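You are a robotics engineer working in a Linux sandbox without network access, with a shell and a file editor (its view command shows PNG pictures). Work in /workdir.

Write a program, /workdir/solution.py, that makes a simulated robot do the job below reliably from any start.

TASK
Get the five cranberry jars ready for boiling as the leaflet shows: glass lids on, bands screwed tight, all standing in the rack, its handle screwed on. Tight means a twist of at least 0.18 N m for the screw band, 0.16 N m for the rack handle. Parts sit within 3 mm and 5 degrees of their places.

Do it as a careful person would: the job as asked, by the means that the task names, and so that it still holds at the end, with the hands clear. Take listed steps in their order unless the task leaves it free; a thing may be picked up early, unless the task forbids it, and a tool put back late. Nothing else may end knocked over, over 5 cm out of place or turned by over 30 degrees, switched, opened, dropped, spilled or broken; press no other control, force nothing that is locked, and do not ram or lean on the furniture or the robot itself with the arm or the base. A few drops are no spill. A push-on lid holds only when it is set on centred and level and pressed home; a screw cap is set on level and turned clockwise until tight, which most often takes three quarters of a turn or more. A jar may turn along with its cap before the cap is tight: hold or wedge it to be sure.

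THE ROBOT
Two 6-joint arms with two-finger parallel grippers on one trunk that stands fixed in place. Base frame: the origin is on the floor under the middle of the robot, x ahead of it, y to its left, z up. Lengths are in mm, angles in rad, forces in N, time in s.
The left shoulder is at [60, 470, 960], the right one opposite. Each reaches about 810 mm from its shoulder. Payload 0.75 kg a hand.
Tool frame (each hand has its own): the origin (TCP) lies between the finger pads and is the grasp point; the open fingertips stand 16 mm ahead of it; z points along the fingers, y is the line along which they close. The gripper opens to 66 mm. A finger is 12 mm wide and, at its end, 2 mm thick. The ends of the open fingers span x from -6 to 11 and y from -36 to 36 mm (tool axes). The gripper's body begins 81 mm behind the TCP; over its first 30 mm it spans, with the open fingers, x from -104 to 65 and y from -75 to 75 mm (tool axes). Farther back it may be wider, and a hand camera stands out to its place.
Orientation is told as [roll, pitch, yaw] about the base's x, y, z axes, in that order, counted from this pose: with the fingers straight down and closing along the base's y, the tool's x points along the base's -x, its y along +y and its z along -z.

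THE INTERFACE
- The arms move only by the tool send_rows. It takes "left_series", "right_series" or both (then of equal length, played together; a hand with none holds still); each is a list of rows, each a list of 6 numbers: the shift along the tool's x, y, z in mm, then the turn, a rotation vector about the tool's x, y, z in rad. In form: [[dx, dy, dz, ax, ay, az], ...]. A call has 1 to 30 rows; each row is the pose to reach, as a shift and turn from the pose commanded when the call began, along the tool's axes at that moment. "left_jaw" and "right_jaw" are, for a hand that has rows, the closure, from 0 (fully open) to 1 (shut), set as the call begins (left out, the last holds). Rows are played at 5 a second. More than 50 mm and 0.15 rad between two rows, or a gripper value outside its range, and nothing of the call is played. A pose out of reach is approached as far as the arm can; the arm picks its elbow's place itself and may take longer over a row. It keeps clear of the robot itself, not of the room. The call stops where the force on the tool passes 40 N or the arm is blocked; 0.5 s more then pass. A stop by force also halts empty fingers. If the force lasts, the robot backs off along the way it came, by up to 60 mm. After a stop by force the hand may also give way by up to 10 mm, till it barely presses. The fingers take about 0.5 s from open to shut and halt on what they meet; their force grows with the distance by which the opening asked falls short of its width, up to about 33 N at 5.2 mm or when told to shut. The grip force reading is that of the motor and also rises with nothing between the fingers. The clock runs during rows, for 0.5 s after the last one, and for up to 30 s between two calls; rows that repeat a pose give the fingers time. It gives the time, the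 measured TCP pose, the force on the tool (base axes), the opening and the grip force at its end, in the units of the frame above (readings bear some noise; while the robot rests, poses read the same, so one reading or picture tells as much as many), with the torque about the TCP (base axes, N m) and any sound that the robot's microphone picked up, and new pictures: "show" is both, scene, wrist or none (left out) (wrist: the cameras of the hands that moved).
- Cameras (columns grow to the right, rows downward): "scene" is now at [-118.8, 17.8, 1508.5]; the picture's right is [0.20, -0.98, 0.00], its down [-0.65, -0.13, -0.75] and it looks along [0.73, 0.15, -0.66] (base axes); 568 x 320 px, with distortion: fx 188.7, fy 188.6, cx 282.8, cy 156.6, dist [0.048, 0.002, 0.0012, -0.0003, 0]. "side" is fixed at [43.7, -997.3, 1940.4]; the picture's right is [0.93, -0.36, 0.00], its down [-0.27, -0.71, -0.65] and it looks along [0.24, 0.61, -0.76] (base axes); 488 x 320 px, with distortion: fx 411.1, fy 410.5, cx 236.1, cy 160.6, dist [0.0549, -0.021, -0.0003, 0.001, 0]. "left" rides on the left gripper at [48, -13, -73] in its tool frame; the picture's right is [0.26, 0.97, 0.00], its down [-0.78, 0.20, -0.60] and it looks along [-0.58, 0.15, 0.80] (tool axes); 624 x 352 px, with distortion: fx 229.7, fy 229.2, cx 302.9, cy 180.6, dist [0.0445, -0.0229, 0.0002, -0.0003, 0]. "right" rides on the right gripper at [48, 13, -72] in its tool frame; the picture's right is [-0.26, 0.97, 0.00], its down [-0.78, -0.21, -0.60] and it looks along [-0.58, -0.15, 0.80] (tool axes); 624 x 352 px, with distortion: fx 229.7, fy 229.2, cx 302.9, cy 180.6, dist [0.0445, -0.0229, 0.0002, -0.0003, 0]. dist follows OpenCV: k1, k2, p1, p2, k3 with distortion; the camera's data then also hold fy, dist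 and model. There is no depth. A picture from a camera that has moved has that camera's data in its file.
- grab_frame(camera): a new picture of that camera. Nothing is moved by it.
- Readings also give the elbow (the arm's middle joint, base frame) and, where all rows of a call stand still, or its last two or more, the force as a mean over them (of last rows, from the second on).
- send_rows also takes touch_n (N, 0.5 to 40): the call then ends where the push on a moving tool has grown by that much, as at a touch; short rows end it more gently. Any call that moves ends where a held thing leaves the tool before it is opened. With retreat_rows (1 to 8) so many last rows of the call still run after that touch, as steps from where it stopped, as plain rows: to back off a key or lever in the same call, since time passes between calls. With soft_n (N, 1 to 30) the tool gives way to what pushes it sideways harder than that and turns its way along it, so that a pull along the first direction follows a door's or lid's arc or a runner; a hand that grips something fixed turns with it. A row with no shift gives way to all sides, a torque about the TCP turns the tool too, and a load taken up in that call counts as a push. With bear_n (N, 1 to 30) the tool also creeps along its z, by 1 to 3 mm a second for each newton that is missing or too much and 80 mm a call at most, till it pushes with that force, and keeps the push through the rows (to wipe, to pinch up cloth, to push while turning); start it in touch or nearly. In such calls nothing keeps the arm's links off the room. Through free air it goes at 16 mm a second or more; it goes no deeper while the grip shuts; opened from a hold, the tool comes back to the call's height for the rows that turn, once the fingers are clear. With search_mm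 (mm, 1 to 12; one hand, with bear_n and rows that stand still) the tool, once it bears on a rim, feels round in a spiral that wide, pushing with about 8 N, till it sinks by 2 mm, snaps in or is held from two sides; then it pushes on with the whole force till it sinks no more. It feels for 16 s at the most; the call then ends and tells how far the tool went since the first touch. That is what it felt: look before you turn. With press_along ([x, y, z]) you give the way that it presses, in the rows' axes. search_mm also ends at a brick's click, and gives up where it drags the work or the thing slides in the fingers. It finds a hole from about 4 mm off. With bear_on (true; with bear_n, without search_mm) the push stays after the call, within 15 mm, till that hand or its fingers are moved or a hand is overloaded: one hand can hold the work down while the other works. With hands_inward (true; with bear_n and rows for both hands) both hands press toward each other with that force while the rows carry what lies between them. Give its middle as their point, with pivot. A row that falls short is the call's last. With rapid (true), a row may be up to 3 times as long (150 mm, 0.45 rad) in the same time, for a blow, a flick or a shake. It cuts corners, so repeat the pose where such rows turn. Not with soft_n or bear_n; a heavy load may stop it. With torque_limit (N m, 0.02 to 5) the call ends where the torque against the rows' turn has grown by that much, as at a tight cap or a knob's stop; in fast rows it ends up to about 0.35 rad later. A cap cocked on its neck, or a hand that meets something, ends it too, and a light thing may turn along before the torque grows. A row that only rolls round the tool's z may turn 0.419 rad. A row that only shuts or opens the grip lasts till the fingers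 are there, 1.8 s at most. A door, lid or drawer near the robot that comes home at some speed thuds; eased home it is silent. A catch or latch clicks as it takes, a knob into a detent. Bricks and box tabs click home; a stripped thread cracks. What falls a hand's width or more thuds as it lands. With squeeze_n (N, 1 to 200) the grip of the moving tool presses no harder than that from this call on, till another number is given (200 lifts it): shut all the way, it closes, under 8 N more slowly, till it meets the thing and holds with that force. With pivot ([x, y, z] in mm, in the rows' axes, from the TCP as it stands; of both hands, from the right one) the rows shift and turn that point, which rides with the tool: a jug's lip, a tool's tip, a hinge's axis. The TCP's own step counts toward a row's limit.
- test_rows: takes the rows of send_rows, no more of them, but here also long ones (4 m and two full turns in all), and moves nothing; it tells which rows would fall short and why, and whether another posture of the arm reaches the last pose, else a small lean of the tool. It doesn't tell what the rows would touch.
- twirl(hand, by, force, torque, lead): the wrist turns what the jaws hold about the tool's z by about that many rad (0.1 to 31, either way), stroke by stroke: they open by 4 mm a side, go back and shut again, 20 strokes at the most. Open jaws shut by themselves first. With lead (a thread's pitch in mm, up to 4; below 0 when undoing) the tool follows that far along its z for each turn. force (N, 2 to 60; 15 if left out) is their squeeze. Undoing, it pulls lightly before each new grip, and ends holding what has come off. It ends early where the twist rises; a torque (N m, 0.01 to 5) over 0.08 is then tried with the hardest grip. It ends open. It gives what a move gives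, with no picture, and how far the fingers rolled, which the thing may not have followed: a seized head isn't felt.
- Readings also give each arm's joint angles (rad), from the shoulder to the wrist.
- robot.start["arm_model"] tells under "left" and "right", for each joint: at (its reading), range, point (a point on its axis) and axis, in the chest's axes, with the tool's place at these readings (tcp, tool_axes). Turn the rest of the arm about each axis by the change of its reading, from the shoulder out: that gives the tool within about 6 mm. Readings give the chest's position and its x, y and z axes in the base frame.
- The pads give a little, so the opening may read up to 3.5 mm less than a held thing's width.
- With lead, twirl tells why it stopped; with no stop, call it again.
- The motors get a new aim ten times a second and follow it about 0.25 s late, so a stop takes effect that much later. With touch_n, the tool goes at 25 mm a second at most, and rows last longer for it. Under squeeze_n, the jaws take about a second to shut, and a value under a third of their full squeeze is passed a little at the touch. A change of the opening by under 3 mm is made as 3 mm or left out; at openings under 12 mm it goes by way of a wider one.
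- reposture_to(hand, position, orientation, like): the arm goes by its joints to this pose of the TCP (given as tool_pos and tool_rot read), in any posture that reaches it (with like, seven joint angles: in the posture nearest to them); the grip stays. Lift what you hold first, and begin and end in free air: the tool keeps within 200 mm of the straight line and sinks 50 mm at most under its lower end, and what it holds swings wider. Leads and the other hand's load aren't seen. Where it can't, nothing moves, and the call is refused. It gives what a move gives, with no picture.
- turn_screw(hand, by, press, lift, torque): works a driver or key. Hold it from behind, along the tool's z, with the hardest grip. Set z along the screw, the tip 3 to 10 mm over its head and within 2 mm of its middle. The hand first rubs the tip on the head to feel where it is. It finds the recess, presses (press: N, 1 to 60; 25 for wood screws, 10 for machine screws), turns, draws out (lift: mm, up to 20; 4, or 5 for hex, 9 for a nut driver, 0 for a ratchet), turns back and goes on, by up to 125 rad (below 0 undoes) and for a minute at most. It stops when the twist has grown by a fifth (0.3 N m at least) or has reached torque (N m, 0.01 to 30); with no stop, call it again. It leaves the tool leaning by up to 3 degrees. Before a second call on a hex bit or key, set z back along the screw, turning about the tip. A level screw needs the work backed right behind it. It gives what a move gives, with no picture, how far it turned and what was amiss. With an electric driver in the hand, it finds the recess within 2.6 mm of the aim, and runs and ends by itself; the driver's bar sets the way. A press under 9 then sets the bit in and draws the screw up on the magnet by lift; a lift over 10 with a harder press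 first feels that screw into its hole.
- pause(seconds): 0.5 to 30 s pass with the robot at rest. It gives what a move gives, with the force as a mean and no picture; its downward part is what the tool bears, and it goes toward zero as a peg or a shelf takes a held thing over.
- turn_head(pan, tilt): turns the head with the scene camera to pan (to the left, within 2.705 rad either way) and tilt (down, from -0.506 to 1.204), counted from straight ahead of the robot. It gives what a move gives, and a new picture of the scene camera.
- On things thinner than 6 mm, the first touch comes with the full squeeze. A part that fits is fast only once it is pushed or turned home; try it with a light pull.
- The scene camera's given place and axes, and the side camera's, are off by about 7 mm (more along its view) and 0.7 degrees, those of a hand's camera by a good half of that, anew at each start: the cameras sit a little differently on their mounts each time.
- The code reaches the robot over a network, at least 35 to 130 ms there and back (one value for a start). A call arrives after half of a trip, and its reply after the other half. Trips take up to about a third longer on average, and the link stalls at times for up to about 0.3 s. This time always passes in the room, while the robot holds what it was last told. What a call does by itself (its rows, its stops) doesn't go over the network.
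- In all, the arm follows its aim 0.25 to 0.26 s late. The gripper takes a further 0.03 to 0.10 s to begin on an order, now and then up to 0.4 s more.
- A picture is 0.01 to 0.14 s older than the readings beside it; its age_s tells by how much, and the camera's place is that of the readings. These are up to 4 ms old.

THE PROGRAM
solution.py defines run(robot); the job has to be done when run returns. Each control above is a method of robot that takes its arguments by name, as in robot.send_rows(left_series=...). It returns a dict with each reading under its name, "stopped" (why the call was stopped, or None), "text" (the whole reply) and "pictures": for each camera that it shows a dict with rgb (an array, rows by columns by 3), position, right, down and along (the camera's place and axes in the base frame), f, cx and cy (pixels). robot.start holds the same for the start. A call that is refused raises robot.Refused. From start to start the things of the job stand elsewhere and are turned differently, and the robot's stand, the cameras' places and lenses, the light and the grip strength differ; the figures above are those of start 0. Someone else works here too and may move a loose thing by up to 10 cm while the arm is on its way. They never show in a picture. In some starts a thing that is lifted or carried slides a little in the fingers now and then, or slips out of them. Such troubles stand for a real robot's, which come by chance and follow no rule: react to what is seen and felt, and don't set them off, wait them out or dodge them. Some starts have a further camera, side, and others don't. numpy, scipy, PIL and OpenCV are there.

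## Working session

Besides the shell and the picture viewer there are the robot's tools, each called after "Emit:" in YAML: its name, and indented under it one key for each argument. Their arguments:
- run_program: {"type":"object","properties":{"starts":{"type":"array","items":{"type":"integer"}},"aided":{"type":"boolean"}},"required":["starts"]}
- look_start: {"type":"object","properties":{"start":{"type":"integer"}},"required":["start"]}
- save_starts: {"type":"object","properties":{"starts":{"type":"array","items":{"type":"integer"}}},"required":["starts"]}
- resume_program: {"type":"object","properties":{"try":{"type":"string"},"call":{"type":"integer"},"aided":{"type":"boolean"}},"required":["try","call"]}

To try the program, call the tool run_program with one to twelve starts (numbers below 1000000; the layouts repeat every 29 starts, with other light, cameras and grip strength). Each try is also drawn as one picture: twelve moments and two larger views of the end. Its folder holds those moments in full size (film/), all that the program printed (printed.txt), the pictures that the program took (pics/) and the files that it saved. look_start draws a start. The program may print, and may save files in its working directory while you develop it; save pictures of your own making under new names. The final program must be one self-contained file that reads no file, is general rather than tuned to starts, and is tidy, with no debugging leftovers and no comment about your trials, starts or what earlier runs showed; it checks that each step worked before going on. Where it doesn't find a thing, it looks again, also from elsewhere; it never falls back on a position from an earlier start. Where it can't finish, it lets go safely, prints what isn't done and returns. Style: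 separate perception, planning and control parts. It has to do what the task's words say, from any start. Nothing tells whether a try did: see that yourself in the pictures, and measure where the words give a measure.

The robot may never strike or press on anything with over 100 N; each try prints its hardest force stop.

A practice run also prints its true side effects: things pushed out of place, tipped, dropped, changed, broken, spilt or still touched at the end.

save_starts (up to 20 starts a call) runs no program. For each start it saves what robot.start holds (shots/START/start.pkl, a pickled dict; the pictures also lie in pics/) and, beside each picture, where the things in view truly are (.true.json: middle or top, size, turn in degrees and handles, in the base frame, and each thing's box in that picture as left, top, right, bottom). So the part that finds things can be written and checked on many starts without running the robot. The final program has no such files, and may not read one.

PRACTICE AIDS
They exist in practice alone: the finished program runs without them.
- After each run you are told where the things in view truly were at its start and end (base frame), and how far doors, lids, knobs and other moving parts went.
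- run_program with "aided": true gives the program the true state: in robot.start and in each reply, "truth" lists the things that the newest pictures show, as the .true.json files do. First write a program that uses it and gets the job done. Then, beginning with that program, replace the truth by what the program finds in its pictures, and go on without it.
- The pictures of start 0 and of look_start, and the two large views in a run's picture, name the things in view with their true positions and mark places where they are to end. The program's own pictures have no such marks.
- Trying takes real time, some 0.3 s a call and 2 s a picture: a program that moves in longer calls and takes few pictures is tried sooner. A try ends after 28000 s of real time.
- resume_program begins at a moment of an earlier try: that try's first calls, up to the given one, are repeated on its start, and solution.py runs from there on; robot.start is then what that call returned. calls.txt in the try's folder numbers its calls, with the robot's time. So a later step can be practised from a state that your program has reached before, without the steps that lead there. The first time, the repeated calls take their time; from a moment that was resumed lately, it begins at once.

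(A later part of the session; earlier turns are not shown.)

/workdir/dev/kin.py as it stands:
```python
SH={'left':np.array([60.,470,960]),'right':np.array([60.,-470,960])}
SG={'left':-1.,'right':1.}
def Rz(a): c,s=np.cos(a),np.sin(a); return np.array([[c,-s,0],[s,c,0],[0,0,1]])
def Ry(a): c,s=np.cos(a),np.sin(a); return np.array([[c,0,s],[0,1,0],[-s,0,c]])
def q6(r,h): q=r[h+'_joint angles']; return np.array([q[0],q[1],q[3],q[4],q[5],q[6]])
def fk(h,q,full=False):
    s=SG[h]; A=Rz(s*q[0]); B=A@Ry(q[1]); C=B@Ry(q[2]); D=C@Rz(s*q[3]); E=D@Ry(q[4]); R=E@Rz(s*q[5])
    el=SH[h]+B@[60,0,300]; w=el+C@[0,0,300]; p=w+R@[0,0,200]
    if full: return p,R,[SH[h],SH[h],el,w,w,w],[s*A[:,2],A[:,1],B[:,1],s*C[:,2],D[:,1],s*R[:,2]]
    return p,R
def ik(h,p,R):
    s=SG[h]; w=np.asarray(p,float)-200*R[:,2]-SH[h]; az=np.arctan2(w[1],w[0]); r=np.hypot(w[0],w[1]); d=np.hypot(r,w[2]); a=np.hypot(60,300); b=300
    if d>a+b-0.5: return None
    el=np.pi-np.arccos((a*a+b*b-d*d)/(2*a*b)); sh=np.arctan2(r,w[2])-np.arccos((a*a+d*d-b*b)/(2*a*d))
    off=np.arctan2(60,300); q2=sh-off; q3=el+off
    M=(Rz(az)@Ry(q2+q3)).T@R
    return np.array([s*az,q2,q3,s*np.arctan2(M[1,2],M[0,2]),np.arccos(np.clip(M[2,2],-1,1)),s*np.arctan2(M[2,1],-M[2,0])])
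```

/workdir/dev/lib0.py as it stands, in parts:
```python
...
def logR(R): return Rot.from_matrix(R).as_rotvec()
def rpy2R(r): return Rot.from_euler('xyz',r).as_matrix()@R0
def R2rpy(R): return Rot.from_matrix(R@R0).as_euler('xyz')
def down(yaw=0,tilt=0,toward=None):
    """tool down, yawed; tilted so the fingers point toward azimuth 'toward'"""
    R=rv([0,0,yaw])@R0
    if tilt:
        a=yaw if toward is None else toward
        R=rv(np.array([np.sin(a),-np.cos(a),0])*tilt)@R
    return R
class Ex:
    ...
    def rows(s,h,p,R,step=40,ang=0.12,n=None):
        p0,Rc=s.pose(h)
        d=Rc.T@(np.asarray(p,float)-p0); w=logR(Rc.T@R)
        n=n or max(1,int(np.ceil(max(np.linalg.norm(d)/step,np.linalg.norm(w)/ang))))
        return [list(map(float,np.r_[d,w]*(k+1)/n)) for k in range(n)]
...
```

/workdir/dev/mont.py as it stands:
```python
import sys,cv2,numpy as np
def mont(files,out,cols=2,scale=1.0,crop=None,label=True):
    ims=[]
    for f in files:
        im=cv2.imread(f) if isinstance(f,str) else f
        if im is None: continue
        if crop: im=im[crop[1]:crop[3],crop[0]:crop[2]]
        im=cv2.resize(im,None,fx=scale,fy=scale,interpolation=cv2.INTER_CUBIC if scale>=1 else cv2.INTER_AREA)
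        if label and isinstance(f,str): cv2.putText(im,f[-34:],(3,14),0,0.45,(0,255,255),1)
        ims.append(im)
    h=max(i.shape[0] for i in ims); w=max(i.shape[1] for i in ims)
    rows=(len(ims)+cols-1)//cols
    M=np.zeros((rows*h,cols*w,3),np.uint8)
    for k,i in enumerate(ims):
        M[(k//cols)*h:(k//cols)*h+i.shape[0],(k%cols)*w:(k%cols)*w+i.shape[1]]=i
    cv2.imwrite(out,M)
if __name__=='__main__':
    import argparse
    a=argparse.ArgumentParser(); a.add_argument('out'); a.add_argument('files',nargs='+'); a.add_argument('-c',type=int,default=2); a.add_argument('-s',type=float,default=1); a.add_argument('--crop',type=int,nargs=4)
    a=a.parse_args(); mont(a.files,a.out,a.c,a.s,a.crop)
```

```bash
cd /workdir; cat > dev/t12.py <<'E'
import sys; sys.path.insert(0,'dev')
exec(open('dev/lib0.py').read()); exec(open('dev/kin.py').read())
np.set_printoptions(suppress=True,linewidth=220,precision=1)
for s in (1,):
    L=pickle.load(open(f'runs/006_start{s}/log.pkl','rb'))
    print(L[3][2]['text'])
    for h in SH:
        print(s,h)
        for tag,S,r in L[:75]:
            p,R=S[h]; q=ik(h,p,R); qr=q6(r,h)
            print(tag.ljust(6),'%5.1f'%r['clock'],(np.array(r[h+'_tool_pos'])-p),logR(rpy2R(r[h+'_tool_rot'])@R.T)*1000,'dq',(qr-q)*1000,'F',np.array(r[h+'_wrist_force']),np.array(r[h+'_wrist_torque'])*100)
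E
python3 dev/t12.py | head -100
```

```text
clock: 2.9
left_tool_pos: [379.1, 248.6, 1003.8]
left_tool_rot: [-0.011, -0.002, 0.003]
left_wrist_force: [0.6, -0.3, 2.1]
left_mean force: [-0.16, -0.18, 1.87]
left_wrist_torque: [0.06, 0.02, 0.02]
left_grip_width: 66.0
left_grasp_force: 0.0
left_joint angles: [0.604, 0.106, 0.0, 1.627, 0.007, 1.401, 0.606]
left_elbow: [135.0, 417.9, 1252.0]
right_tool_pos: [380.4, -247.6, 996.6]
right_tool_rot: [0.002, 0.012, -0.005]
right_wrist_force: [4.8, 3.8, 0.8]
right_mean force: [4.27, 2.87, 0.58]
right_wrist_torque: [-0.08, 0.03, -0.03]
right_grip_width: 66.0
right_grasp_force: 0.1
right_joint angles: [0.602, 0.126, 0.0, 1.625, 0.009, 1.398, 0.604]
right_elbow: [140.1, -415.0, 1250.0]
left joints allow a turn about the tool's z of: [3.665, -2.443]
right joints allow a turn about the tool's z of: [2.443, -3.665]
chest position: [0.1, 0.1, 959.9]
chest axes: [[1.0, 0.0, 0.0], [0.0, 1.0, 0.0], [0.0, 0.0, 1.0]]
head pan, tilt: [0.414, 0.822]
1 left
start    0.0 [0. 0. 0.] [0. 0. 0.] dq [-0.6  1.8 -1.2  1.5  1.9 -0.6] F [-0.2  0.5  0.8] [2. 4. 0.]
still    0.8 [-0.2  0.8  0.2] [ 3.  4. -0.] dq [-0.6  1.8 -1.2  1.5  4.9 -0.6] F [-1.2  2.4 -0.3] [-2. -5.  3.]
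up       2.1 [-0.7 -1.2  4.3] [-9. -3.  5.] dq [ 1.7 -4.7 -7.7  5.   4.8  4.7] F [ 0.7 -0.6  2.3] [7. 2. 4.]
still    2.9 [-0.9 -1.4  3.8] [-11.  -2.   3.] dq [ 1.7 -4.7 -5.7  7.   2.8  3.7] F [ 0.6 -0.3  2.1] [6. 2. 2.]
repost   3.6 [-1.  -1.  -2.8] [2. 9. 4.] dq [ 1.7  8.3  1.3  5.  -0.2  3.7] F [-0.5  0.1  1.2] [-4.  0.  2.]
repost   4.4 [-1.  -0.9 -3.1] [2. 9. 4.] dq [ 1.7  8.3  1.3  3.  -0.2  3.7] F [-0.4 -0.2  0.8] [-3. -3.  2.]
far      6.2 [-2.8  4.9 -6.4] [22.1 17.5 11. ] dq [-2.2 10.7  7.2 -2.   9.5  9.8] F [-3.8  2.8  0.2] [3. 5. 9.]
still    7.0 [-2.4  4.5 -6.4] [19.9 15.4 10. ] dq [-2.2 10.7  7.2 -2.   8.5  7.8] F [-2.9  3.2 -0.1] [ 6.  1. 11.]
still    7.8 [-2.4  4.4 -6.4] [19.9 15.4 10. ] dq [-2.2 10.7  7.2 -2.   8.5  7.8] F [-3.5  2.9  1.7] [0. 5. 9.]
step0    8.5 [-3.2  4.1 -6.4] [19.2 14.6  8. ] dq [-0.5  8.6 10.6 -2.   7.2  7.5] F [-3.1  2.9  0.7] [-1.  2. 11.]
step0    9.2 [-4.   3.9 -7.1] [20.7 16.   6. ] dq [ 1.1 10.5 12.  -2.   5.9  7.1] F [-3.1  3.1  0.5] [1. 6. 8.]
step0   10.0 [-4.7  3.5 -7. ] [20.  13.9  6. ] dq [ 2.8  8.5 13.4 -2.   4.5  8.8] F [-4.2  3.1 -0.6] [-3.  2.  4.]
step0   10.8 [-4.4  2.4 -7.6] [17.8 13.2  5. ] dq [ 4.4 11.4  9.9 -2.   3.2  9.4] F [-3.9  4.1  0.2] [-2.  1.  3.]
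step0   11.5 [-4.8  1.8 -7.6] [17.8 11.8  4. ] dq [ 6.6 10.2 10.8 -2.   1.4  8.6] F [-3.9  2.7 -0.8] [-6. -3.  7.]
step0   12.3 [-5.   1.9 -7.4] [17.1 12.5  2. ] dq [ 5.9 10.  11.8 -2.   0.7  9.9] F [-3.3  3.3  0.1] [-3.  1.  4.]
step0   13.0 [-3.9  1.8 -7.3] [17.1 12.5  2. ] dq [ 4.2 12.1  8.3 -2.   2.1  8.2] F [-2.8  2.4  0.5] [3. 4. 5.]
step0   13.8 [-2.7  1.6 -7.4] [15.7 11.1  2. ] dq [ 2.6 14.2  4.8 -2.   1.4  5.6] F [-0.3  0.   0.6] [4. 4. 8.]
step0   14.5 [-1.7  1.6 -7.5] [15.7 11.1  2. ] dq [ 1.  16.3  1.3 -2.   2.8  4. ] F [ 1.5 -1.7  1.3] [3. 5. 3.]
step0   15.3 [-0.9  2.1 -8.1] [17.1 12.5  2. ] dq [-0.6 18.4 -0.1 -2.   3.2  2.4] F [ 2.8 -2.   0.8] [6. 7. 1.]
step0   16.0 [-0.2  2.5 -8.6] [19.3 13.2  2. ] dq [-2.2 20.5 -1.6 -2.   4.5  0.8] F [ 2.8 -2.1  0.1] [ 1. 10.  3.]
step0   16.8 [ 0.2  2.8 -9.3] [20.  13.9  2. ] dq [-3.9 22.5 -3.  -2.   3.9 -0.9] F [ 3.2 -2.5  0. ] [8. 2. 1.]
step0   17.5 [ -0.3   3.3 -11.5] [23.6 18.8  1. ] dq [-3.2 26.7 -1.8 -2.   4.5 -3.2] F [ 2.6 -3.  -0.1] [ 3.  2. -7.]
step0   18.3 [  0.4   3.8 -13.3] [24.3 19.5  1. ] dq [-5.5 30.8 -1.6 -2.   4.2 -4.5] F [ 3.9 -2.5  0.5] [ 3.  5. -7.]
step0   19.0 [ -1.7   3.9 -13.4] [24.3 19.5  1. ] dq [-2.2 26.7  5.2 -2.   1.5 -1.2] F [ 1.2 -1.  -1.1] [-1. -1. -5.]
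step1   19.8 [ -1.6   2.7 -13.4] [24.3 19.5  1. ] dq [-0.8 29.1  1.2 -2.   1.1  0.2] F [ 3.1 -4.1 -0.7] [ 6.  7. -5.]
step1   20.5 [ -1.8   1.9 -13.7] [24.3 19.5  1. ] dq [ 0.7 31.5 -0.7 -2.   0.6  1.7] F [ 4.1 -3.8 -0.5] [ 4.  6. -1.]
step1   21.3 [ -2.7   2.2 -14.9] [27.9 21.5  0.9] dq [ 2.1 33.9  0.4 -2.   2.1  3.1] F [ 3.6 -4.1 -0.7] [ 5.  4. -1.]
step1   22.1 [ -2.8   1.4 -14.9] [27.9 21.5  0.9] dq [ 3.5 34.2 -1.5 -2.   3.7  4.5] F [ 3.5 -5.4 -1.4] [4. 2. 4.]
step1   22.8 [ -3.4   0.9 -14.8] [27.9 21.6  2.9] dq [ 5.4 34.  -0.3 -2.   1.7  7.4] F [ 4.  -5.4 -1. ] [7. 4. 8.]
step1   23.6 [ -3.1   0.8 -14.4] [27.9 21.6  2.9] dq [ 4.3 33.7 -0.9 -2.   2.7  8.3] F [ 3.8 -4.9 -1.3] [1. 7. 8.]
step1   24.3 [ -3.2   1.9 -14.3] [27.9 21.6  2.9] dq [ 2.8 31.3  2.9 -2.   1.2  6.8] F [ 4.5 -4.7 -1.1] [1. 8. 5.]
step1   25.1 [ -3.2   3.  -14.2] [27.2 22.3  3.9] dq [ 1.4 29.   6.7 -2.  -0.3  5.4] F [ 1.7 -2.2 -0.6] [-2.  2.  5.]
step1   25.8 [ -3.1   4.  -14.1] [25.7 20.9  2. ] dq [-0.1 26.6 10.6 -2.  -1.8  3.9] F [ 1.2 -1.5 -1.4] [1. 2. 0.]
step1   26.6 [ -3.1   4.9 -14. ] [25.7 20.9  2. ] dq [-1.5 24.2 14.5 -2.  -3.3  2.5] F [-0.1  0.8 -1.7] [-5. -5.  3.]
step1   27.3 [ -2.8   5.4 -13.2] [25.7 20.9  2. ] dq [-2.9 21.9 16.4 -2.  -2.9  1.1] F [-1.8  1.6 -1.6] [-6. -4.  0.]
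step1   28.1 [ -2.5   6.1 -12.7] [24.3 19.5  2. ] dq [-4.3 19.5 18.3 -2.  -4.4 -0.3] F [-1.4  1.9 -1. ] [-7.  1. -2.]
step1   28.8 [ -2.3   6.1 -10.3] [20.7 16.   1. ] dq [-3.2 14.7 16.2 -2.  -2.5 -3.2] F [-1.4  2.7 -1.3] [-10.  -1. -11.]
step1   29.6 [-0.9  6.2 -8.2] [18.6 13.9  1. ] dq [-6.   9.9 15.1 -2.  -1.6 -6. ] F [-3.3  4.2 -0.3] [-4. -4. -4.]
step1   30.3 [-1.3  3.5 -8.4] [18.6 13.9  1. ] dq [-2.2 15.7  5.2 -2.   1.5 -1.2] F [0.2 0.1 0.5] [ 4.  1. -5.]
step2   31.1 [-1.4  3.6 -9.5] [18.6 13.9  1. ] dq [-2.2 16.9  6.8 -2.  -1.3 -1.2] F [0.7 0.2 1.5] [-4.  1. -2.]
step2   31.8 [ -1.6   3.8 -10.4] [19.3 14.6  1. ] dq [-2.2 18.1  8.4 -2.  -2.  -1.2] F [-0.3  0.8  0.2] [-4. -2. -1.]
step2   32.6 [ -1.8   4.2 -11.2] [20.7 16.   1. ] dq [-2.2 19.3 10.  -2.  -1.8 -1.2] F [0.3 0.6 0.3] [-9. -2. -7.]
step2   33.3 [ -2.2   4.6 -12.1] [23.6 17.3  0.9] dq [-2.2 20.4 11.6 -2.  -2.6 -1.2] F [-0.4  1.4 -1.4] [-8. -3. -3.]
step2   34.1 [ -2.7   5.  -13.5] [27.9 18.7 -0.1] dq [-2.2 22.8 12.9 -2.  -1.3 -1.2] F [-1.1  1.4 -1.4] [-7. -2. -6.]
step2   34.8 [ -3.1   5.4 -15.3] [30.  22.2 -0.1] dq [-2.2 24.1 16.2 -2.  -3.9 -1.2] F [ 0.   1.  -2.1] [-6. -6. -3.]
step2   35.6 [ -2.7   5.1 -13.9] [29.3 20.1 -0.1] dq [-2.2 22.9 13.6 -2.  -1.1 -1.2] F [-1.5  1.7 -0.8] [-5. -4. -3.]
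step2   36.4 [ -2.6   4.9 -12.7] [27.9 18.7 -0.1] dq [-2.2 21.8 11.9 -2.   1.7 -1.2] F [ 0.3  0.1 -1.1] [ 3.  6. -3.]
step2   37.1 [ -2.4   4.6 -11.7] [26.4 17.3 -0.1] dq [-2.2 20.6 10.3 -2.   2.5 -1.2] F [-0.3  1.  -0.9] [5. 5. 1.]
step2   37.9 [ -1.7   3.5 -10.7] [20.7 16.   1. ] dq [-2.2 19.4  8.6 -2.  -1.6 -1.2] F [ 1.8 -1.  -0.4] [ 3.  2. -4.]
step2   38.6 [-1.7  3.5 -9.7] [20.7 16.   1. ] dq [-2.2 18.3  7.  -2.   1.2 -1.2] F [ 0.3 -1.7  0.2] [ 2.  6. -3.]
step2   39.4 [-1.3  3.  -8.8] [17.9 13.2 -0. ] dq [-2.2 17.1  5.4 -2.   1.  -1.2] F [ 0.5 -0.1 -0.1] [2. 4. 2.]
step2   40.2 [-1.1  2.7 -6.7] [16.4 10.4  1. ] dq [-2.2 14.7  2.2 -2.   4.5 -1.2] F [ 0.4 -0.6  0.4] [ 4.  2. -2.]
step2   41.0 [-0.1  1.6 -4.9] [12.8  6.9  1. ] dq [-2.2 12.2 -0.9 -2.   3.1 -1.2] F [ 0.4 -0.4  2.8] [ 5.  5. -3.]
step2   41.7 [-0.3  1.8 -7. ] [14.3  8.3  1. ] dq [-2.2 14.7  2.2 -2.  -0.5 -1.2] F [-0.3  0.   0.4] [-2. -4. -1.]
rand    42.7 [ -2.    1.6 -13.6] [29.6 19.7 -0.2] dq [  4.7  33.9  -2.7 -11.6   4.   10.4] F [ 4.9 -4.6 -0.4] [5. 3. 2.]
still   43.4 [ -2.9   1.1 -13.8] [25.5 22.7 -0.2] dq [ 4.7 31.9 -1.7 -4.6  4.   6.4] F [ 4.  -4.3 -0.4] [8. 0. 5.]
rand    45.0 [-2.8  4.2 -6.8] [16.4 11.6  7.1] dq [-0.3  8.  14.1  0.3 -1.6  6.2] F [-3.2  4.  -0.3] [-11.   0.   4.]
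still   45.7 [-2.7  4.1 -6.7] [14.9 10.4  5.1] dq [-0.3  8.  14.1  0.3 -1.6  6.2] F [-2.6  4.5 -0.9] [-7.  4.  0.]
rand    47.3 [-3.7  3.4 -8.2] [22.3 12.1  2.5] dq [ 3.4 12.3 13.2 -2.9  1.6  5.7] F [-3.5  5.8 -0.5] [-2. -7.  8.]
still   48.0 [-3.6  3.3 -8. ] [21.3 13.8  2.5] dq [ 3.4 12.3 12.2 -2.9  3.6  5.7] F [-4.2  5.  -0.5] [-1. -4.  4.]
rand    49.4 [-6.8  3.2 -8.8] [19.7 18.  -9.6] dq [ 6.2  5.  22.   2.3  0.3 -4.2] F [-3.2  3.9 -0.8] [ 4.  5. -4.]
still   50.1 [-6.7  3.2 -8.7] [19.7 18.  -9.6] dq [ 6.2  5.  21.   2.3  0.3 -4.2] F [-3.4  3.3 -0.1] [ 4.  5. -5.]
rand    51.5 [ -3.5   2.8 -12.9] [24.1 12.8  1.5] dq [ 5.8 24.3 10.2 -8.  -8.   7.1] F [ 3.8 -4.1 -2.8] [-3. -7.  4.]
still   52.2 [ -4.6   2.8 -12.8] [24.7 17.  -0.2] dq [ 3.8 22.3 12.2 -5.  -5.   6.1] F [ 3.6 -5.1 -1.7] [  0. -10.   2.]
rand    54.4 [ -1.5   2.2 -14.7] [23.5 22.9  7.2] dq [-2.2 32.3  1.9  4.5 -0.3  2.9] F [ 4.4 -5.3  0.4] [1. 7. 5.]
still   55.2 [ -1.6   2.3 -14.6] [23.5 22.8  5.2] dq [-2.2 30.3  1.9  4.5 -0.3  2.9] F [ 3.9 -4.8 -1.4] [3. 7. 6.]
rand    56.6 [-3.7  3.7 -8.3] [12.1 10.8  8.8] dq [  1.    4.   25.6  -0.8 -12.6   7.2] F [-4.2  4.2 -0.3] [ 1. -7.  4.]
still   57.3 [-3.7  3.5 -8.5] [14.6 14.5  4.9] dq [ 1.   8.  20.6 -0.8 -5.6  5.2] F [-4.6  4.5  0.8] [-1. -5.  7.]
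rand    58.9 [ -0.7   2.4 -13.2] [22.4 25.  -1.4] dq [-4.7 32.   0.2  3.7  2.7 -7.1] F [ 2.7 -2.2 -1.7] [-8. -2. -5.]
still   59.6 [ -0.8   2.5 -13.1] [24.4 25.3 -2.4] dq [-2.7 32.   0.2  3.7  2.7 -7.1] F [ 1.9 -2.4 -1.2] [-6. -2. -9.]
rand    61.6 [-3.   4.5 -7.7] [19.3 14.  -7.6] dq [ 0.1 10.1 13.6  0.9  1.6 -9.2] F [-3.   4.4 -0.1] [-5. -2. -4.]
still   62.3 [-3.1  4.1 -7.8] [17.1 14.2 -6.7] dq [ 0.1 10.1 13.6  0.9 -0.4 -9.2] F [-2.3  1.7  0.3] [ 4.  0. -8.]
rand    64.3 [ -3.3   1.  -13. ] [24.8 15.1  1.2] dq [ 6.4 29.4  1.7 -4.5 -2.6  8.4] F [ 3.3 -4.8 -0.6] [8. 2. 1.]
still   65.0 [ -3.3   1.  -12.9] [24.8 15.1  1.2] dq [ 6.4 29.4  3.7 -4.5 -2.6  8.4] F [ 3.9 -4.9 -1.2] [8. 4. 4.]
rand    66.8 [-2.6  4.6 -8.9] [15.5 15.1 16.5] dq [-3.   8.6 18.2  2.2 -5.9 12. ] F [-3.1  4.3  0.3] [-4. -1.  8.]Exception ignored on flushing sys.stdout:
BrokenPipeError: [Errno 32] Broken pipe
```

```bash
cd /workdir; cat > dev/t12.py <<'E'
import sys; sys.path.insert(0,'dev')
exec(open('dev/lib0.py').read()); exec(open('dev/kin.py').read())
np.set_printoptions(suppress=True,linewidth=220,precision=1)
for s in (1,2,22):
    L=pickle.load(open(f'runs/006_start{s}/log.pkl','rb'))
    for h in SH:
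        Q=np.array([ik(h,*S[h]) for t,S,r in L]); Rr=np.array([q6(r,h) for t,S,r in L]); tags=[t for t,_,_ in L]
        idx=[i for i,t in enumerate(tags) if t=='rand']
        print(s,h,'q',Q[idx].mean(0),'still0',(Rr[1]-Q[1])*1000,'up',(Rr[3]-Q[3])*1000,'rep',(Rr[5]-Q[5])*1000)
        for name,sh in (('imm',0),('still',1)):
            out=[]
            for j in range(6):
                mv=np.array([Q[i,j]-Q[i-1,j] for i in idx]); e=np.array([Rr[i+sh,j]-Q[i,j] for i in idx])*1000
                up=mv>.03; dn=mv<-.03
                out.append('%5.1f±%3.1f/%5.1f±%3.1f'%(e[up].mean(),e[up].std(),e[dn].mean(),e[dn].std()))
            print('  ',name.ljust(5),' | '.join(out))
E
python3 dev/t12.py
```

```text
1 left q [ 0.9  0.4  1.5 -0.   1.2 -0. ] still0 [-0.6  1.8 -1.2  1.5  4.9 -0.6] up [ 1.7 -4.7 -5.7  7.   2.8  3.7] rep [ 1.7  8.3  1.3  3.  -0.2  3.7]
   imm    -3.5±2.7/  3.8±1.7 |   7.1±4.2/ 32.2±3.0 |   0.4±4.0/ 19.6±8.9 |  -4.8±3.0/  3.8±2.1 |  -5.7±7.6/  1.1±2.7 |  -9.3±3.9/  7.3±3.2
   still  -3.3±2.7/  3.5±1.6 |   8.2±3.7/ 31.3±3.4 |   1.6±3.8/ 17.3±7.0 |  -3.6±1.4/  3.1±1.6 |  -2.2±5.4/  0.9±2.6 |  -8.5±3.6/  6.1±2.5
1 right q [ 0.5  0.4  1.7 -0.   1.   0.1] still0 [ 0.6  0.2 -0.4  2.   1.8 -1.2] up [-0.3 15.3 -7.7  9.  -0.2  1.7] rep [-0.3 15.3  1.3  2.  -0.2 -0.3]
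   imm    -5.6±2.7/  4.7±1.7 |   7.8±2.7/ 31.4±2.6 |  -2.7±4.6/ 17.2±5.6 |  -3.0±1.9/  3.8±3.8 |  -0.2±5.6/  6.8±5.5 |  -9.6±3.6/  4.7±2.7
   still  -5.0±2.3/  4.7±1.7 |   9.0±2.5/ 30.4±3.2 |  -1.1±4.0/ 14.8±5.4 |  -1.9±1.5/  2.6±3.1 |   0.3±5.2/  5.6±3.7 |  -7.9±3.5/  4.0±2.9
2 left q [ 0.9  0.4  1.5 -0.   1.2 -0. ] still0 [-0.6  0.4  1.  -0.4  1.5 -0.5] up [ 1.7 13.3 -9.7  2.   2.8  4.7] rep [ 1.7 13.3  1.3  0.  -0.2  3.7]
   imm    -2.6±1.9/  3.1±1.8 |   9.0±2.4/ 33.5±2.8 |  -3.2±4.7/ 17.6±4.8 |  -4.7±2.3/  1.2±2.0 |  -2.8±3.6/  2.1±3.3 |  -8.0±3.3/  7.9±2.5
   still  -2.5±1.9/  3.0±1.6 |  10.2±2.4/ 32.3±2.3 |  -1.6±4.1/ 15.4±5.0 |  -3.2±1.5/  0.6±1.6 |  -1.4±3.5/  1.7±2.5 |  -6.8±4.0/  6.7±2.4
2 right q [ 0.5  0.4  1.7 -0.   1.   0.1] still0 [ 0.8  3.3 -1.9 -0.2  0.2 -1.2] up [-0.3 18.3 -9.7  9.   2.8 -3.3] rep [-0.3 18.3 -0.7 -2.   1.8 -3.3]
   imm    -5.4±2.0/  4.3±2.6 |   9.4±3.0/ 31.9±3.1 |  -3.8±3.2/ 15.1±5.3 |  -2.1±3.8/  2.4±2.5 |  -0.5±4.4/  7.4±4.8 |  -9.0±3.4/  4.3±4.3
   still  -5.3±2.0/  4.2±2.6 |  10.0±3.1/ 31.4±3.0 |  -2.6±2.2/ 14.4±5.0 |  -1.4±3.9/  1.8±2.5 |   0.4±4.7/  6.2±3.8 |  -7.8±3.8/  4.0±4.4
22 left q [ 0.9  0.4  1.5 -0.   1.2 -0. ] still0 [-1.   2.3  0.1  0.9 -4.4 -0. ] up [-5.3 15.3 -0.7  9.  -5.2 -5.3] rep [-5.3 15.3 -0.7  3.  -0.2 -5.3]
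   imm    -4.2±1.4/  5.0±1.3 |   8.5±2.1/ 32.3±3.5 |  -1.7±4.3/ 18.3±3.8 |  -4.3±3.3/  2.0±2.0 |  -3.3±2.2/  1.7±3.2 |  -6.5±3.0/  6.8±3.1
   still  -3.9±1.0/  4.8±1.1 |   9.1±2.4/ 32.2±3.5 |  -0.3±3.4/ 16.8±3.4 |  -2.9±1.7/  1.0±1.7 |  -2.0±2.3/  1.2±3.2 |  -5.2±2.5/  5.7±2.9
22 right q [ 0.5  0.4  1.7 -0.   1.   0.1] still0 [ 0.3  3.4 -3.1 -0.   1.8 -1.6] up [ 6.7  9.3 -2.7  2.  -2.2  6.7] rep [ 4.7  9.3  1.3  0.  -2.2  4.7]
   imm    -3.7±2.4/  3.9±1.8 |   8.9±2.7/ 31.6±2.2 |  -2.5±3.7/ 14.4±4.8 |  -2.6±3.4/  2.2±2.7 |   0.2±3.5/  6.2±4.8 |  -7.1±3.9/  6.5±4.6
   still  -3.5±2.5/  3.9±1.8 |   9.9±2.2/ 30.5±2.1 |  -0.5±3.8/ 13.3±4.2 |  -1.8±2.6/  1.5±2.6 |   0.7±3.3/  4.1±4.1 |  -5.8±4.1/  5.6±4.0
```

```bash
cd /workdir; cat > dev/t13.py <<'E'
import sys; sys.path.insert(0,'dev')
exec(open('dev/lib0.py').read()); exec(open('dev/kin.py').read())
np.set_printoptions(suppress=True,linewidth=220,precision=2)
def jac(h,q):
    p,R,O,A=fk(h,q,True); return np.array([np.r_[np.cross(a,p-o)/1000,a] for o,a in zip(O,A)]).T
for s in (1,2,22):
    L=pickle.load(open(f'runs/006_start{s}/log.pkl','rb'))
    for h in SH:
        X=[];Y=[];G=[]
        for t,S,r in L[6:]:
            if t=='rand': continue
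            q=ik(h,r[h+'_tool_pos'],rpy2R(r[h+'_tool_rot'])); qc=ik(h,*S[h])
            F=np.r_[r.get(h+'_mean force',r[h+'_wrist_force']),r[h+'_wrist_torque']]
            X.append(q-qc); Y.append(jac(h,q).T@F)
        X=np.array(X);Y=np.array(Y); out=[]
        for j in range(6):
            A=np.c_[X[:,j],np.ones(len(X))]; c=np.linalg.lstsq(A,Y[:,j],rcond=None)[0]
            out.append('k%6.1f z%5.1f sd%.2f'%(c[0],-c[1]/c[0]*1000,np.std(Y[:,j]-A@c)))
        print(s,h[0],' | '.join(out))
print(L[10][2]['text'])
E
python3 dev/t13.py; ls start0/pics; cat start0/pics/000_scene.json | head -50
```

```text
1 l k  25.7 z  1.1 sd0.18 | k  -6.2 z 43.0 sd0.37 | k 135.1 z  9.3 sd0.74 | k  -2.6 z  2.0 sd0.10 | k -27.6 z  0.1 sd0.82 | k   7.5 z  1.3 sd0.03
1 r k  32.8 z -1.0 sd0.21 | k   3.9 z-29.7 sd0.47 | k 150.4 z  9.5 sd0.66 | k   0.4 z-45.2 sd0.11 | k -59.5 z  0.9 sd0.70 | k   5.2 z -1.4 sd0.03
2 l k  17.5 z -0.9 sd0.18 | k -15.5 z 31.1 sd0.36 | k 140.4 z  7.2 sd0.60 | k  -0.8 z 10.7 sd0.10 | k-106.5 z  3.0 sd0.81 | k   8.2 z  0.2 sd0.03
2 r k  32.2 z  0.0 sd0.23 | k   9.5 z  0.4 sd0.43 | k 130.8 z  8.2 sd0.53 | k  -7.7 z  0.5 sd0.10 | k -66.6 z  2.3 sd0.59 | k   5.0 z  0.2 sd0.03
22 l k  17.2 z -0.1 sd0.20 | k -12.2 z 37.1 sd0.38 | k 156.2 z  9.8 sd0.51 | k  -5.1 z  4.6 sd0.10 | k-127.9 z -1.6 sd0.78 | k   6.9 z -0.3 sd0.03
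22 r k  33.5 z -0.1 sd0.20 | k  15.4 z  5.9 sd0.36 | k 141.7 z  9.9 sd0.61 | k   3.0 z  3.3 sd0.09 | k -39.2 z -1.8 sd0.69 | k   6.1 z  1.9 sd0.03
clock: 9.3
left_tool_pos: [358.2, 123.7, 891.4]
left_tool_rot: [-0.002, 0.021, -0.794]
left_wrist_force: [-3.3, 3.7, -0.7]
left_wrist_torque: [0.05, -0.05, 0.02]
left_grip_width: 66.0
left_grasp_force: 0.0
left_joint angles: [0.859, 0.449, 0.0, 1.511, 0.003, 1.204, 0.063]
left_elbow: [180.0, 331.0, 1205.1]
right_tool_pos: [467.8, -251.9, 892.7]
right_tool_rot: [-0.001, -0.183, 0.401]
right_wrist_force: [-3.8, -2.1, 0.7]
right_wrist_torque: [0.05, -0.03, 0.03]
right_grip_width: 66.0
right_grasp_force: 0.0
right_joint angles: [0.499, 0.346, 0.0, 1.686, -0.024, 0.93, 0.112]
right_elbow: [198.1, -395.0, 1222.1]
left joints allow a turn about the tool's z of: [2.967, -2.967]
right joints allow a turn about the tool's z of: [2.967, -3.142]
chest position: [-0.1, 0.0, 960.0]
chest axes: [[1.0, 0.0, 0.0], [0.0, 1.0, 0.0], [0.0, 0.0, 1.0]]
head pan, tilt: [0.227, 0.86]
000_left.json
000_left.png
000_right.json
000_right.png
000_scene.json
000_scene.png
000_side.json
000_side.png
{"position": [-118.8, 17.8, 1508.5], "right": [0.1978, -0.9802, 0.0], "down": [-0.6511, -0.1314, -0.7475], "along": [0.7328, 0.1478, -0.6642], "f": 188.7, "cx": 282.8, "cy": 156.6, "fy": 188.6, "dist": [0.048, 0.002, 0.0012, -0.0003, 0], "model": "radial", "age_s": 0.039}
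```

```bash
cd /workdir; python3 dev/mont.py a start0/pics/000_scene.png start0/pics/000_side.png -c 1 -s 2; ls view | head -3; python3 - <<'E'
import json
for s in (1,2,22):
    t=json.load(open(f'/workdir/shots/{s}/pics/000_scene.true.json'))
    t=t if isinstance(t,list) else t.get('things',t)
    print(s); 
    for o in t: print('  ',{k:v for k,v in o.items() if k in('name','centre','yaw')})
E
```

```text
a.png
b.png
med_left.png
1
   {'name': 'preserving rack', 'centre': [572.0, 94.0, 756.0], 'yaw': -94.0}
   {'name': 'cranberry jar', 'centre': [623.0, 375.0, 785.0], 'yaw': -90.0}
   {'name': 'glass sealing lid', 'centre': [623.0, -89.0, 757.0], 'yaw': -90.0}
   {'name': 'cranberry jar', 'centre': [623.0, 289.0, 785.0], 'yaw': -90.0}
   {'name': 'glass sealing lid', 'centre': [646.0, -251.0, 757.0], 'yaw': 96.0}
   {'name': 'cranberry jar', 'centre': [535.0, 461.0, 785.0], 'yaw': -90.0}
   {'name': 'glass sealing lid', 'centre': [552.0, -249.0, 757.0], 'yaw': -126.0}
   {'name': 'cranberry jar', 'centre': [535.0, 375.0, 785.0], 'yaw': -90.0}
   {'name': 'glass sealing lid', 'centre': [535.0, -89.0, 757.0], 'yaw': -90.0}
   {'name': 'cranberry jar', 'centre': [535.0, 289.0, 785.0], 'yaw': -90.0}
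   {'name': 'glass sealing lid', 'centre': [637.0, -173.0, 757.0], 'yaw': -180.0}
   {'name': 'screw band', 'centre': [447.0, 375.0, 761.0], 'yaw': -90.0}
   {'name': 'screw band', 'centre': [455.0, 282.0, 761.0], 'yaw': -138.0}
   {'name': 'screw band', 'centre': [447.0, -89.0, 761.0], 'yaw': -90.0}
   {'name': 'screw band', 'centre': [447.0, -175.0, 761.0], 'yaw': -90.0}
   {'name': 'screw band', 'centre': [447.0, -261.0, 761.0], 'yaw': -90.0}
2
   {'name': 'preserving rack', 'centre': [495.0, 70.0, 756.0], 'yaw': -89.0}
   {'name': 'cranberry jar', 'centre': [623.0, 325.0, 785.0], 'yaw': -90.0}
   {'name': 'glass sealing lid', 'centre': [623.0, -139.0, 757.0], 'yaw': -90.0}
   {'name': 'cranberry jar', 'centre': [623.0, 239.0, 785.0], 'yaw': -90.0}
   {'name': 'glass sealing lid', 'centre': [551.0, -325.0, 757.0], 'yaw': -93.0}
   {'name': 'cranberry jar', 'centre': [535.0, 411.0, 785.0], 'yaw': -90.0}
   {'name': 'glass sealing lid', 'centre': [646.0, -297.0, 757.0], 'yaw': -47.0}
   {'name': 'cranberry jar', 'centre': [535.0, 325.0, 785.0], 'yaw': -90.0}
   {'name': 'glass sealing lid', 'centre': [535.0, -139.0, 757.0], 'yaw': -90.0}
   {'name': 'cranberry jar', 'centre': [535.0, 239.0, 785.0], 'yaw': -90.0}
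   {'name': 'glass sealing lid', 'centre': [553.0, -251.0, 757.0], 'yaw': 42.0}
   {'name': 'screw band', 'centre': [433.0, 381.0, 761.0], 'yaw': -163.0}
   {'name': 'screw band', 'centre': [447.0, 239.0, 761.0], 'yaw': -90.0}
   {'name': 'screw band', 'centre': [447.0, -139.0, 761.0], 'yaw': -90.0}
   {'name': 'screw band', 'centre': [447.0, -225.0, 761.0], 'yaw': -90.0}
   {'name': 'screw band', 'centre': [447.0, -311.0, 761.0], 'yaw': -90.0}
22
   {'name': 'preserving rack', 'centre': [508.0, -6.0, 756.0], 'yaw': 5.0}
   {'name': 'cranberry jar', 'centre': [612.0, 267.0, 785.0], 'yaw': -84.0}
   {'name': 'glass sealing lid', 'centre': [601.0, -203.0, 757.0], 'yaw': 102.0}
   {'name': 'cranberry jar', 'centre': [623.0, 189.0, 785.0], 'yaw': -90.0}
   {'name': 'glass sealing lid', 'centre': [623.0, -275.0, 757.0], 'yaw': -90.0}
   {'name': 'cranberry jar', 'centre': [535.0, 361.0, 785.0], 'yaw': -90.0}
   {'name': 'glass sealing lid', 'centre': [600.0, -353.0, 757.0], 'yaw': 92.0}
   {'name': 'cranberry jar', 'centre': [535.0, 275.0, 785.0], 'yaw': -90.0}
   {'name': 'glass sealing lid', 'centre': [535.0, -189.0, 757.0], 'yaw': -90.0}
   {'name': 'cranberry jar', 'centre': [535.0, 189.0, 785.0], 'yaw': -90.0}
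   {'name': 'glass sealing lid', 'centre': [535.0, -275.0, 757.0], 'yaw': -90.0}
   {'name': 'screw band', 'centre': [330.0, 283.0, 755.0], 'yaw': 92.0}
   {'name': 'screw band', 'centre': [447.0, 189.0, 761.0], 'yaw': -90.0}
   {'name': 'screw band', 'centre': [435.0, -197.0, 761.0], 'yaw': -14.0}
   {'name': 'screw band', 'centre': [447.0, -275.0, 761.0], 'yaw': -90.0}
   {'name': 'screw band', 'centre': [469.0, -354.0, 761.0], 'yaw': -88.0}Traceback (most recent call last):
  File "/workdir/dev/mont.py", line 20, in <module>
    a=a.parse_args(); mont(a.files,a.out,a.c,a.s,a.crop)
                      ~~~~^^^^^^^^^^^^^^^^^^^^^^^^^^^^^^
  File "/workdir/dev/mont.py", line 16, in mont
    cv2.imwrite(out,M)
    ~~~~~~~~~~~^^^^^^^
cv2.error: OpenCV(4.12.0) /io/opencv/modules/imgcodecs/src/loadsave.cpp:1051: error: (-2:Unspecified error) could not find a writer for the specified extension in function 'imwrite_'
```

```bash
cd /workdir; python3 dev/mont.py view/a.png start0/pics/000_scene.png start0/pics/000_side.png -c 1 -s 2
```

```text
(no output)
```

View /workdir/view/a.png

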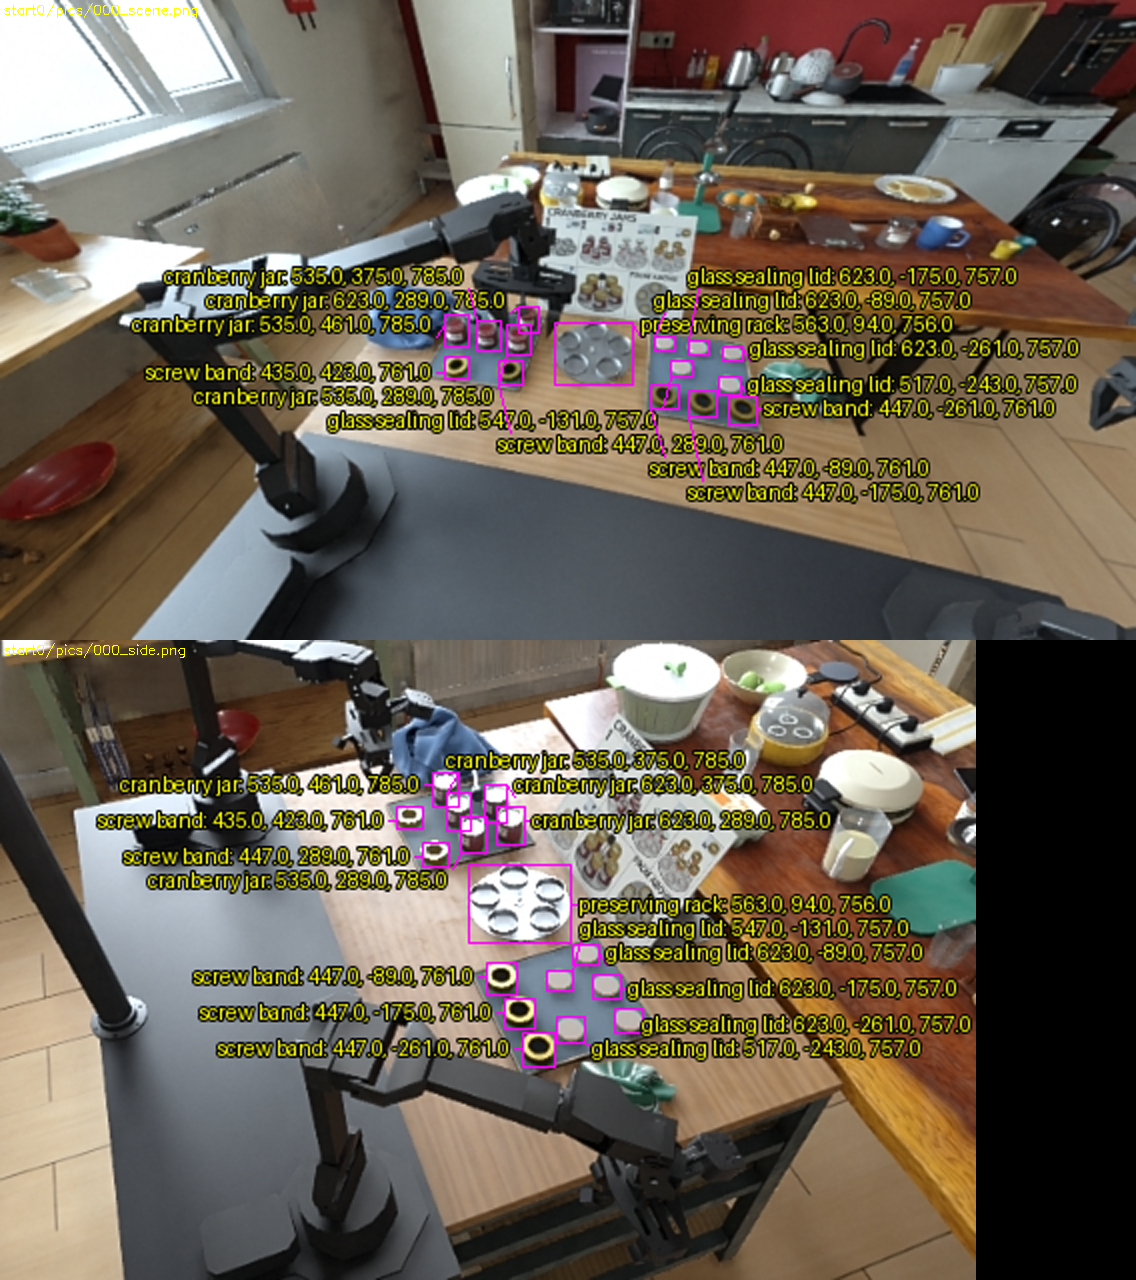

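```bash
cd /workdir
cat > dev/ctl.py <<'E'
def ikc(h,p,R,near=None):
    q=ik(h,p,R)
    if q is None: raise ValueError('out of reach %s'%np.round(p))
    if near is not None: q[5]+=2*np.pi*np.round((near[5]-q[5])/(2*np.pi))
    return q
def sag(q): return np.array([0,.0105+.024*np.sin(q[1]),.008,0,.001,0])
def band(q): return np.array([.004,.55*sag(q)[1],.008,.0025,.002,.0065])
class Link:
    def __init__(s,robot):
        s.r=robot; s.last=dict(robot.start); s.log=[('start',{},robot.start)]; s.f=open('trace.txt','w')
    def call(s,tag,name,**kw):
        rep=getattr(s.r,name)(**kw); s.last.update(rep); s.log.append((tag,kw,rep)); return rep
    def note(s,*a): print(*a,file=s.f,flush=True)
    def truth(s,tag='truth',cam='scene'):
        return s.call(tag,'grab_frame',camera=cam)['truth']
    def save(s): pickle.dump(s.log,open('log.pkl','wb'))
class Arm:
    def __init__(s,link,h,offs):
        s.k=link; s.h=h; s.offs=np.array(offs,float); s.q=s.read(); s.lag=sag(s.q)
    def get(s,n): return s.k.last[s.h+'_'+n]
    def read(s):
        c=q6(s.k.last,s.h); q=ik(s.h,s.get('tool_pos'),rpy2R(s.get('tool_rot')))
        if q is None: return c
        q[5]+=2*np.pi*np.round((c[5]-q[5])/(2*np.pi))
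        return q if np.abs(q-c).max()<.01 else c
    def pose(s): return fk(s.h,s.read()+s.offs)
    def show(s,tag,rep):
        p,R=s.pose()
        s.k.note('%d %s %s t%.1f'%(len(s.k.log)-1,tag,s.h[0],rep['clock']),'p',p.round(1),'rpy',R2rpy(R).round(3),'F',s.get('wrist_force'),'T',s.get('wrist_torque'),'w',s.get('grip_width'),s.get('grasp_force'),'' if not rep['stopped'] else 'STOP '+str(rep['stopped']))
    def play(s,Q,tag='',jaw=None,hold=0,gain=.8,**kw):
        """Q: true joint targets"""
        q0=s.read(); c0=q0-s.lag; p0,R0_=fk(s.h,c0); prev=q0; u=s.lag-sag(q0); rows=[]; way=np.zeros(6)
        Q=[q-s.offs for q in Q]
        for q in Q:
            go=np.abs(q-prev)>.0012; d=np.sign(q-prev); way=np.where(go,d,way); prev=np.where(go,q,prev)
            u=np.where(go,u+gain*(-d*band(q)-u),u); c=prev-sag(q)-u
            p,R=fk(s.h,c); rows.append(np.r_[R0_.T@(p-p0),logR(R0_.T@R)].tolist())
        rows+=rows[-1:]*hold
        if jaw is not None: kw[s.h+'_jaw']=jaw
        rep=s.k.call(tag,'send_rows',**{s.h+'_series':rows},**kw)
        q=s.read(); b=band(q); u=np.clip(q-c-sag(q),-b,b)
        moved=np.abs(q-q0)>.002
        s.lag=sag(q)+np.where(moved&(way!=0),-way*b,u)
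        s.show(tag,rep); return rep
    def line(s,p,R,step=30,ang=.09,q6=None):
        q=s.read()+s.offs; p0,Ra=fk(s.h,q); p=np.asarray(p,float); q1=ikc(s.h,p,R)
        if q6 is not None: q1[5]+=2*np.pi*np.round((q6-q1[5])/(2*np.pi))
        w=logR(Ra.T@R); axis=np.cross(Ra[:,2],R[:,2])
        n=max(1,int(np.ceil(max(np.linalg.norm(p-p0)/step,(abs(q1[5]-q[5])+abs(q1[0]-q[0])+np.linalg.norm(axis))/ang))))
        Q=[]
        for t in np.arange(1,n+1)/n:
            z=Ra[:,2]*(1-t)+R[:,2]*t; z/=np.linalg.norm(z); x=np.cross([0,1,0],z); x/=np.linalg.norm(x)
            qq=ikc(s.h,p0+(p-p0)*t,np.c_[x,np.cross(z,x),z]); qq[5]=q[5]+(q1[5]-q[5])*t; Q.append(qq)
        return Q
    def move(s,p,R,tag='move',step=30,ang=.09,q6=None,**kw):
        while True:
            Q=s.line(p,R,step,ang,q6)
            if len(Q)<=26: return s.play(Q,tag,**kw)
            s.play(Q[:22],tag,**{k:v for k,v in kw.items() if k!='show'})
    def settle(s,p,R,tol=.8,n=4,tag='settle'):
        for _ in range(n):
            p0,Ra=s.pose()
            if np.linalg.norm(p0-p)<tol and np.linalg.norm(logR(Ra.T@R))<.008: break
            s.play([ikc(s.h,p,R,s.read())],tag,hold=1)
    def raw(s,rows,tag='raw',jaw=None,**kw):
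        if jaw is not None: kw[s.h+'_jaw']=jaw
        rep=s.k.call(tag,'send_rows',**{s.h+'_series':[list(map(float,r)) for r in rows]},**kw); s.show(tag,rep); return rep
    def grip(s,jaw,tag='grip',n=1,**kw): return s.raw([[0]*6]*n,tag,jaw=jaw,**kw)
    def aim(s,p,reach=585,yaw=None):
        """tool orientation at p: down, tilted outward as far as the reach needs"""
        v=np.asarray(p,float)-SH[s.h]; az=np.arctan2(v[1],v[0])
        for t in np.arange(0,1,.01):
            R=down(az if yaw is None else yaw,t,az)
            if np.linalg.norm(v-200*R[:,2])<reach: return R
OFFS={1:([-.022,.006,-.007,.039,.023,-.003],[-.007,.004,-.007,.006,.021,-.015]),2:([.002,-.012,.017,.007,-.025,-.098],[-.022,-.007,.007,.06,-.003,-.041]),
3:([-.017,.004,-.007,.029,.021,.023],[.003,-.014,.02,-.002,-.024,-.023]),22:([.003,.008,-.014,-.017,.02,.002],[-.015,-.003,.001,.037,.007,-.021])}
def named(tr,n): return [t for t in tr if n in t['name']]
def brief(t): return t['name'].split()[-1],t['centre'],t.get('yaw'),t.get('tilt')
UP=np.array([0,0,1.])
E
cat > dev/e4.py <<'E'
def run(robot):
    k=Link(robot)
    try: job(k)
    finally: k.save()
def near(tr,n,p): return min(named(tr,n),key=lambda t:np.linalg.norm(np.array(t['centre'][:2])-p[:2]))
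def job(k):
    L=Arm(k,'left',OFFS[1][0]); Rr=Arm(k,'right',OFFS[1][1])
    Rr.move([250,-560,1050],down(0)); L.move([300,450,1050],down(0))
    k.call('head','turn_head',pan=.1,tilt=.95); tr=k.truth()
    rack=np.array(named(tr,'rack')[0]['centre']); k.note(named(tr,'rack'))
    tip=np.array([3.8,0,13])
    g=np.r_[rack[:2],745+11]; R=L.aim(g+[0,0,60]); p=g-R@tip
    L.move(p+80*UP,R,jaw=.5); L.move(p+30*UP,R); L.settle(p+30*UP,R); k.call('rackhover','grab_frame',camera='left')
    L.move(p,R,step=10); L.settle(p,R,n=2); L.grip(1,n=3,show='wrist')
    p,R=L.pose(); g=p+R@tip
    for tgt in ([310,rack[1],g[2]],[310,0,g[2]]):
        R=L.aim(np.array(tgt)); L.move(np.array(tgt)-R@tip,R,tag='drag',step=12,ang=.04,show='both')
    L.grip(.5,n=2); p,R=L.pose(); L.move(p+120*UP,R,step=20,show='wrist')
    L.move([400,330,950],down(0))
    tr=k.truth(); rk=named(tr,'rack')[0]; k.note(rk); 
    W=[np.r_[np.array(rk['centre'][:2])+71*np.array([np.cos(a),np.sin(a)]),748.5] for a in np.radians(rk['yaw']+90+72*np.arange(5))]
    w=min(W,key=lambda w:np.linalg.norm(w[:2]-[200,-300])); k.note('well',w)
    j=near(tr,'jar',np.array([535,289])); c=np.array(j['centre']); k.note(brief(j))
    g=np.r_[c[:2],751+38]; R=L.aim(g+[0,0,100]); p=g-R@tip
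    L.move(p+70*UP,R,jaw=0); L.move(p+40*UP,R); L.settle(p+40*UP,R); k.call('jarhover','grab_frame',camera='left')
    L.move(p,R,step=12); L.settle(p,R,n=2); L.grip(1,n=3,show='wrist'); k.note(brief(near(k.last['truth'],'jar',c)))
    L.move(p+100*UP,R,step=20,show='both'); t=near(k.last['truth'],'jar',c); k.note(t)
    p,R=L.pose(); held=R.T@(np.array(t['centre'])-p); k.note('held',held)
    R=L.aim(w+[0,0,130]); p=w+34*UP-R@held
    L.move(p+100*UP,R); L.move(p+28*UP,R,step=20); L.settle(p+28*UP,R); t=near(k.truth('overwell','left'),'jar',w); k.note(t,'off',np.array(t['centre'])-w)
    p=p-(np.array(t['centre'])-w)*[1,1,0]; L.settle(p+28*UP,R); t=near(k.truth('overwell','left'),'jar',w); k.note('off',np.array(t['centre'])-w,t['tilt'])
    for dz in (18,10,4,0,-4,-8):
        L.move(p+dz*UP,R,step=5,tag='lower%d'%dz,gain=.8); 
    t=near(k.truth('inwell','left'),'jar',w); k.note('off',np.array(t['centre'])-w,t['tilt'])
    L.grip(0,n=3); L.move(p+100*UP,R,step=15,show='both'); t=near(k.last['truth'],'jar',w); k.note(t,'off',np.array(t['centre'])-w,named(k.last['truth'],'rack'))
    L.move([300,450,1000],down(0))
E
cat dev/lib0.py dev/kin.py dev/ctl.py dev/e4.py > solution.py
```

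```text
(no output)
```

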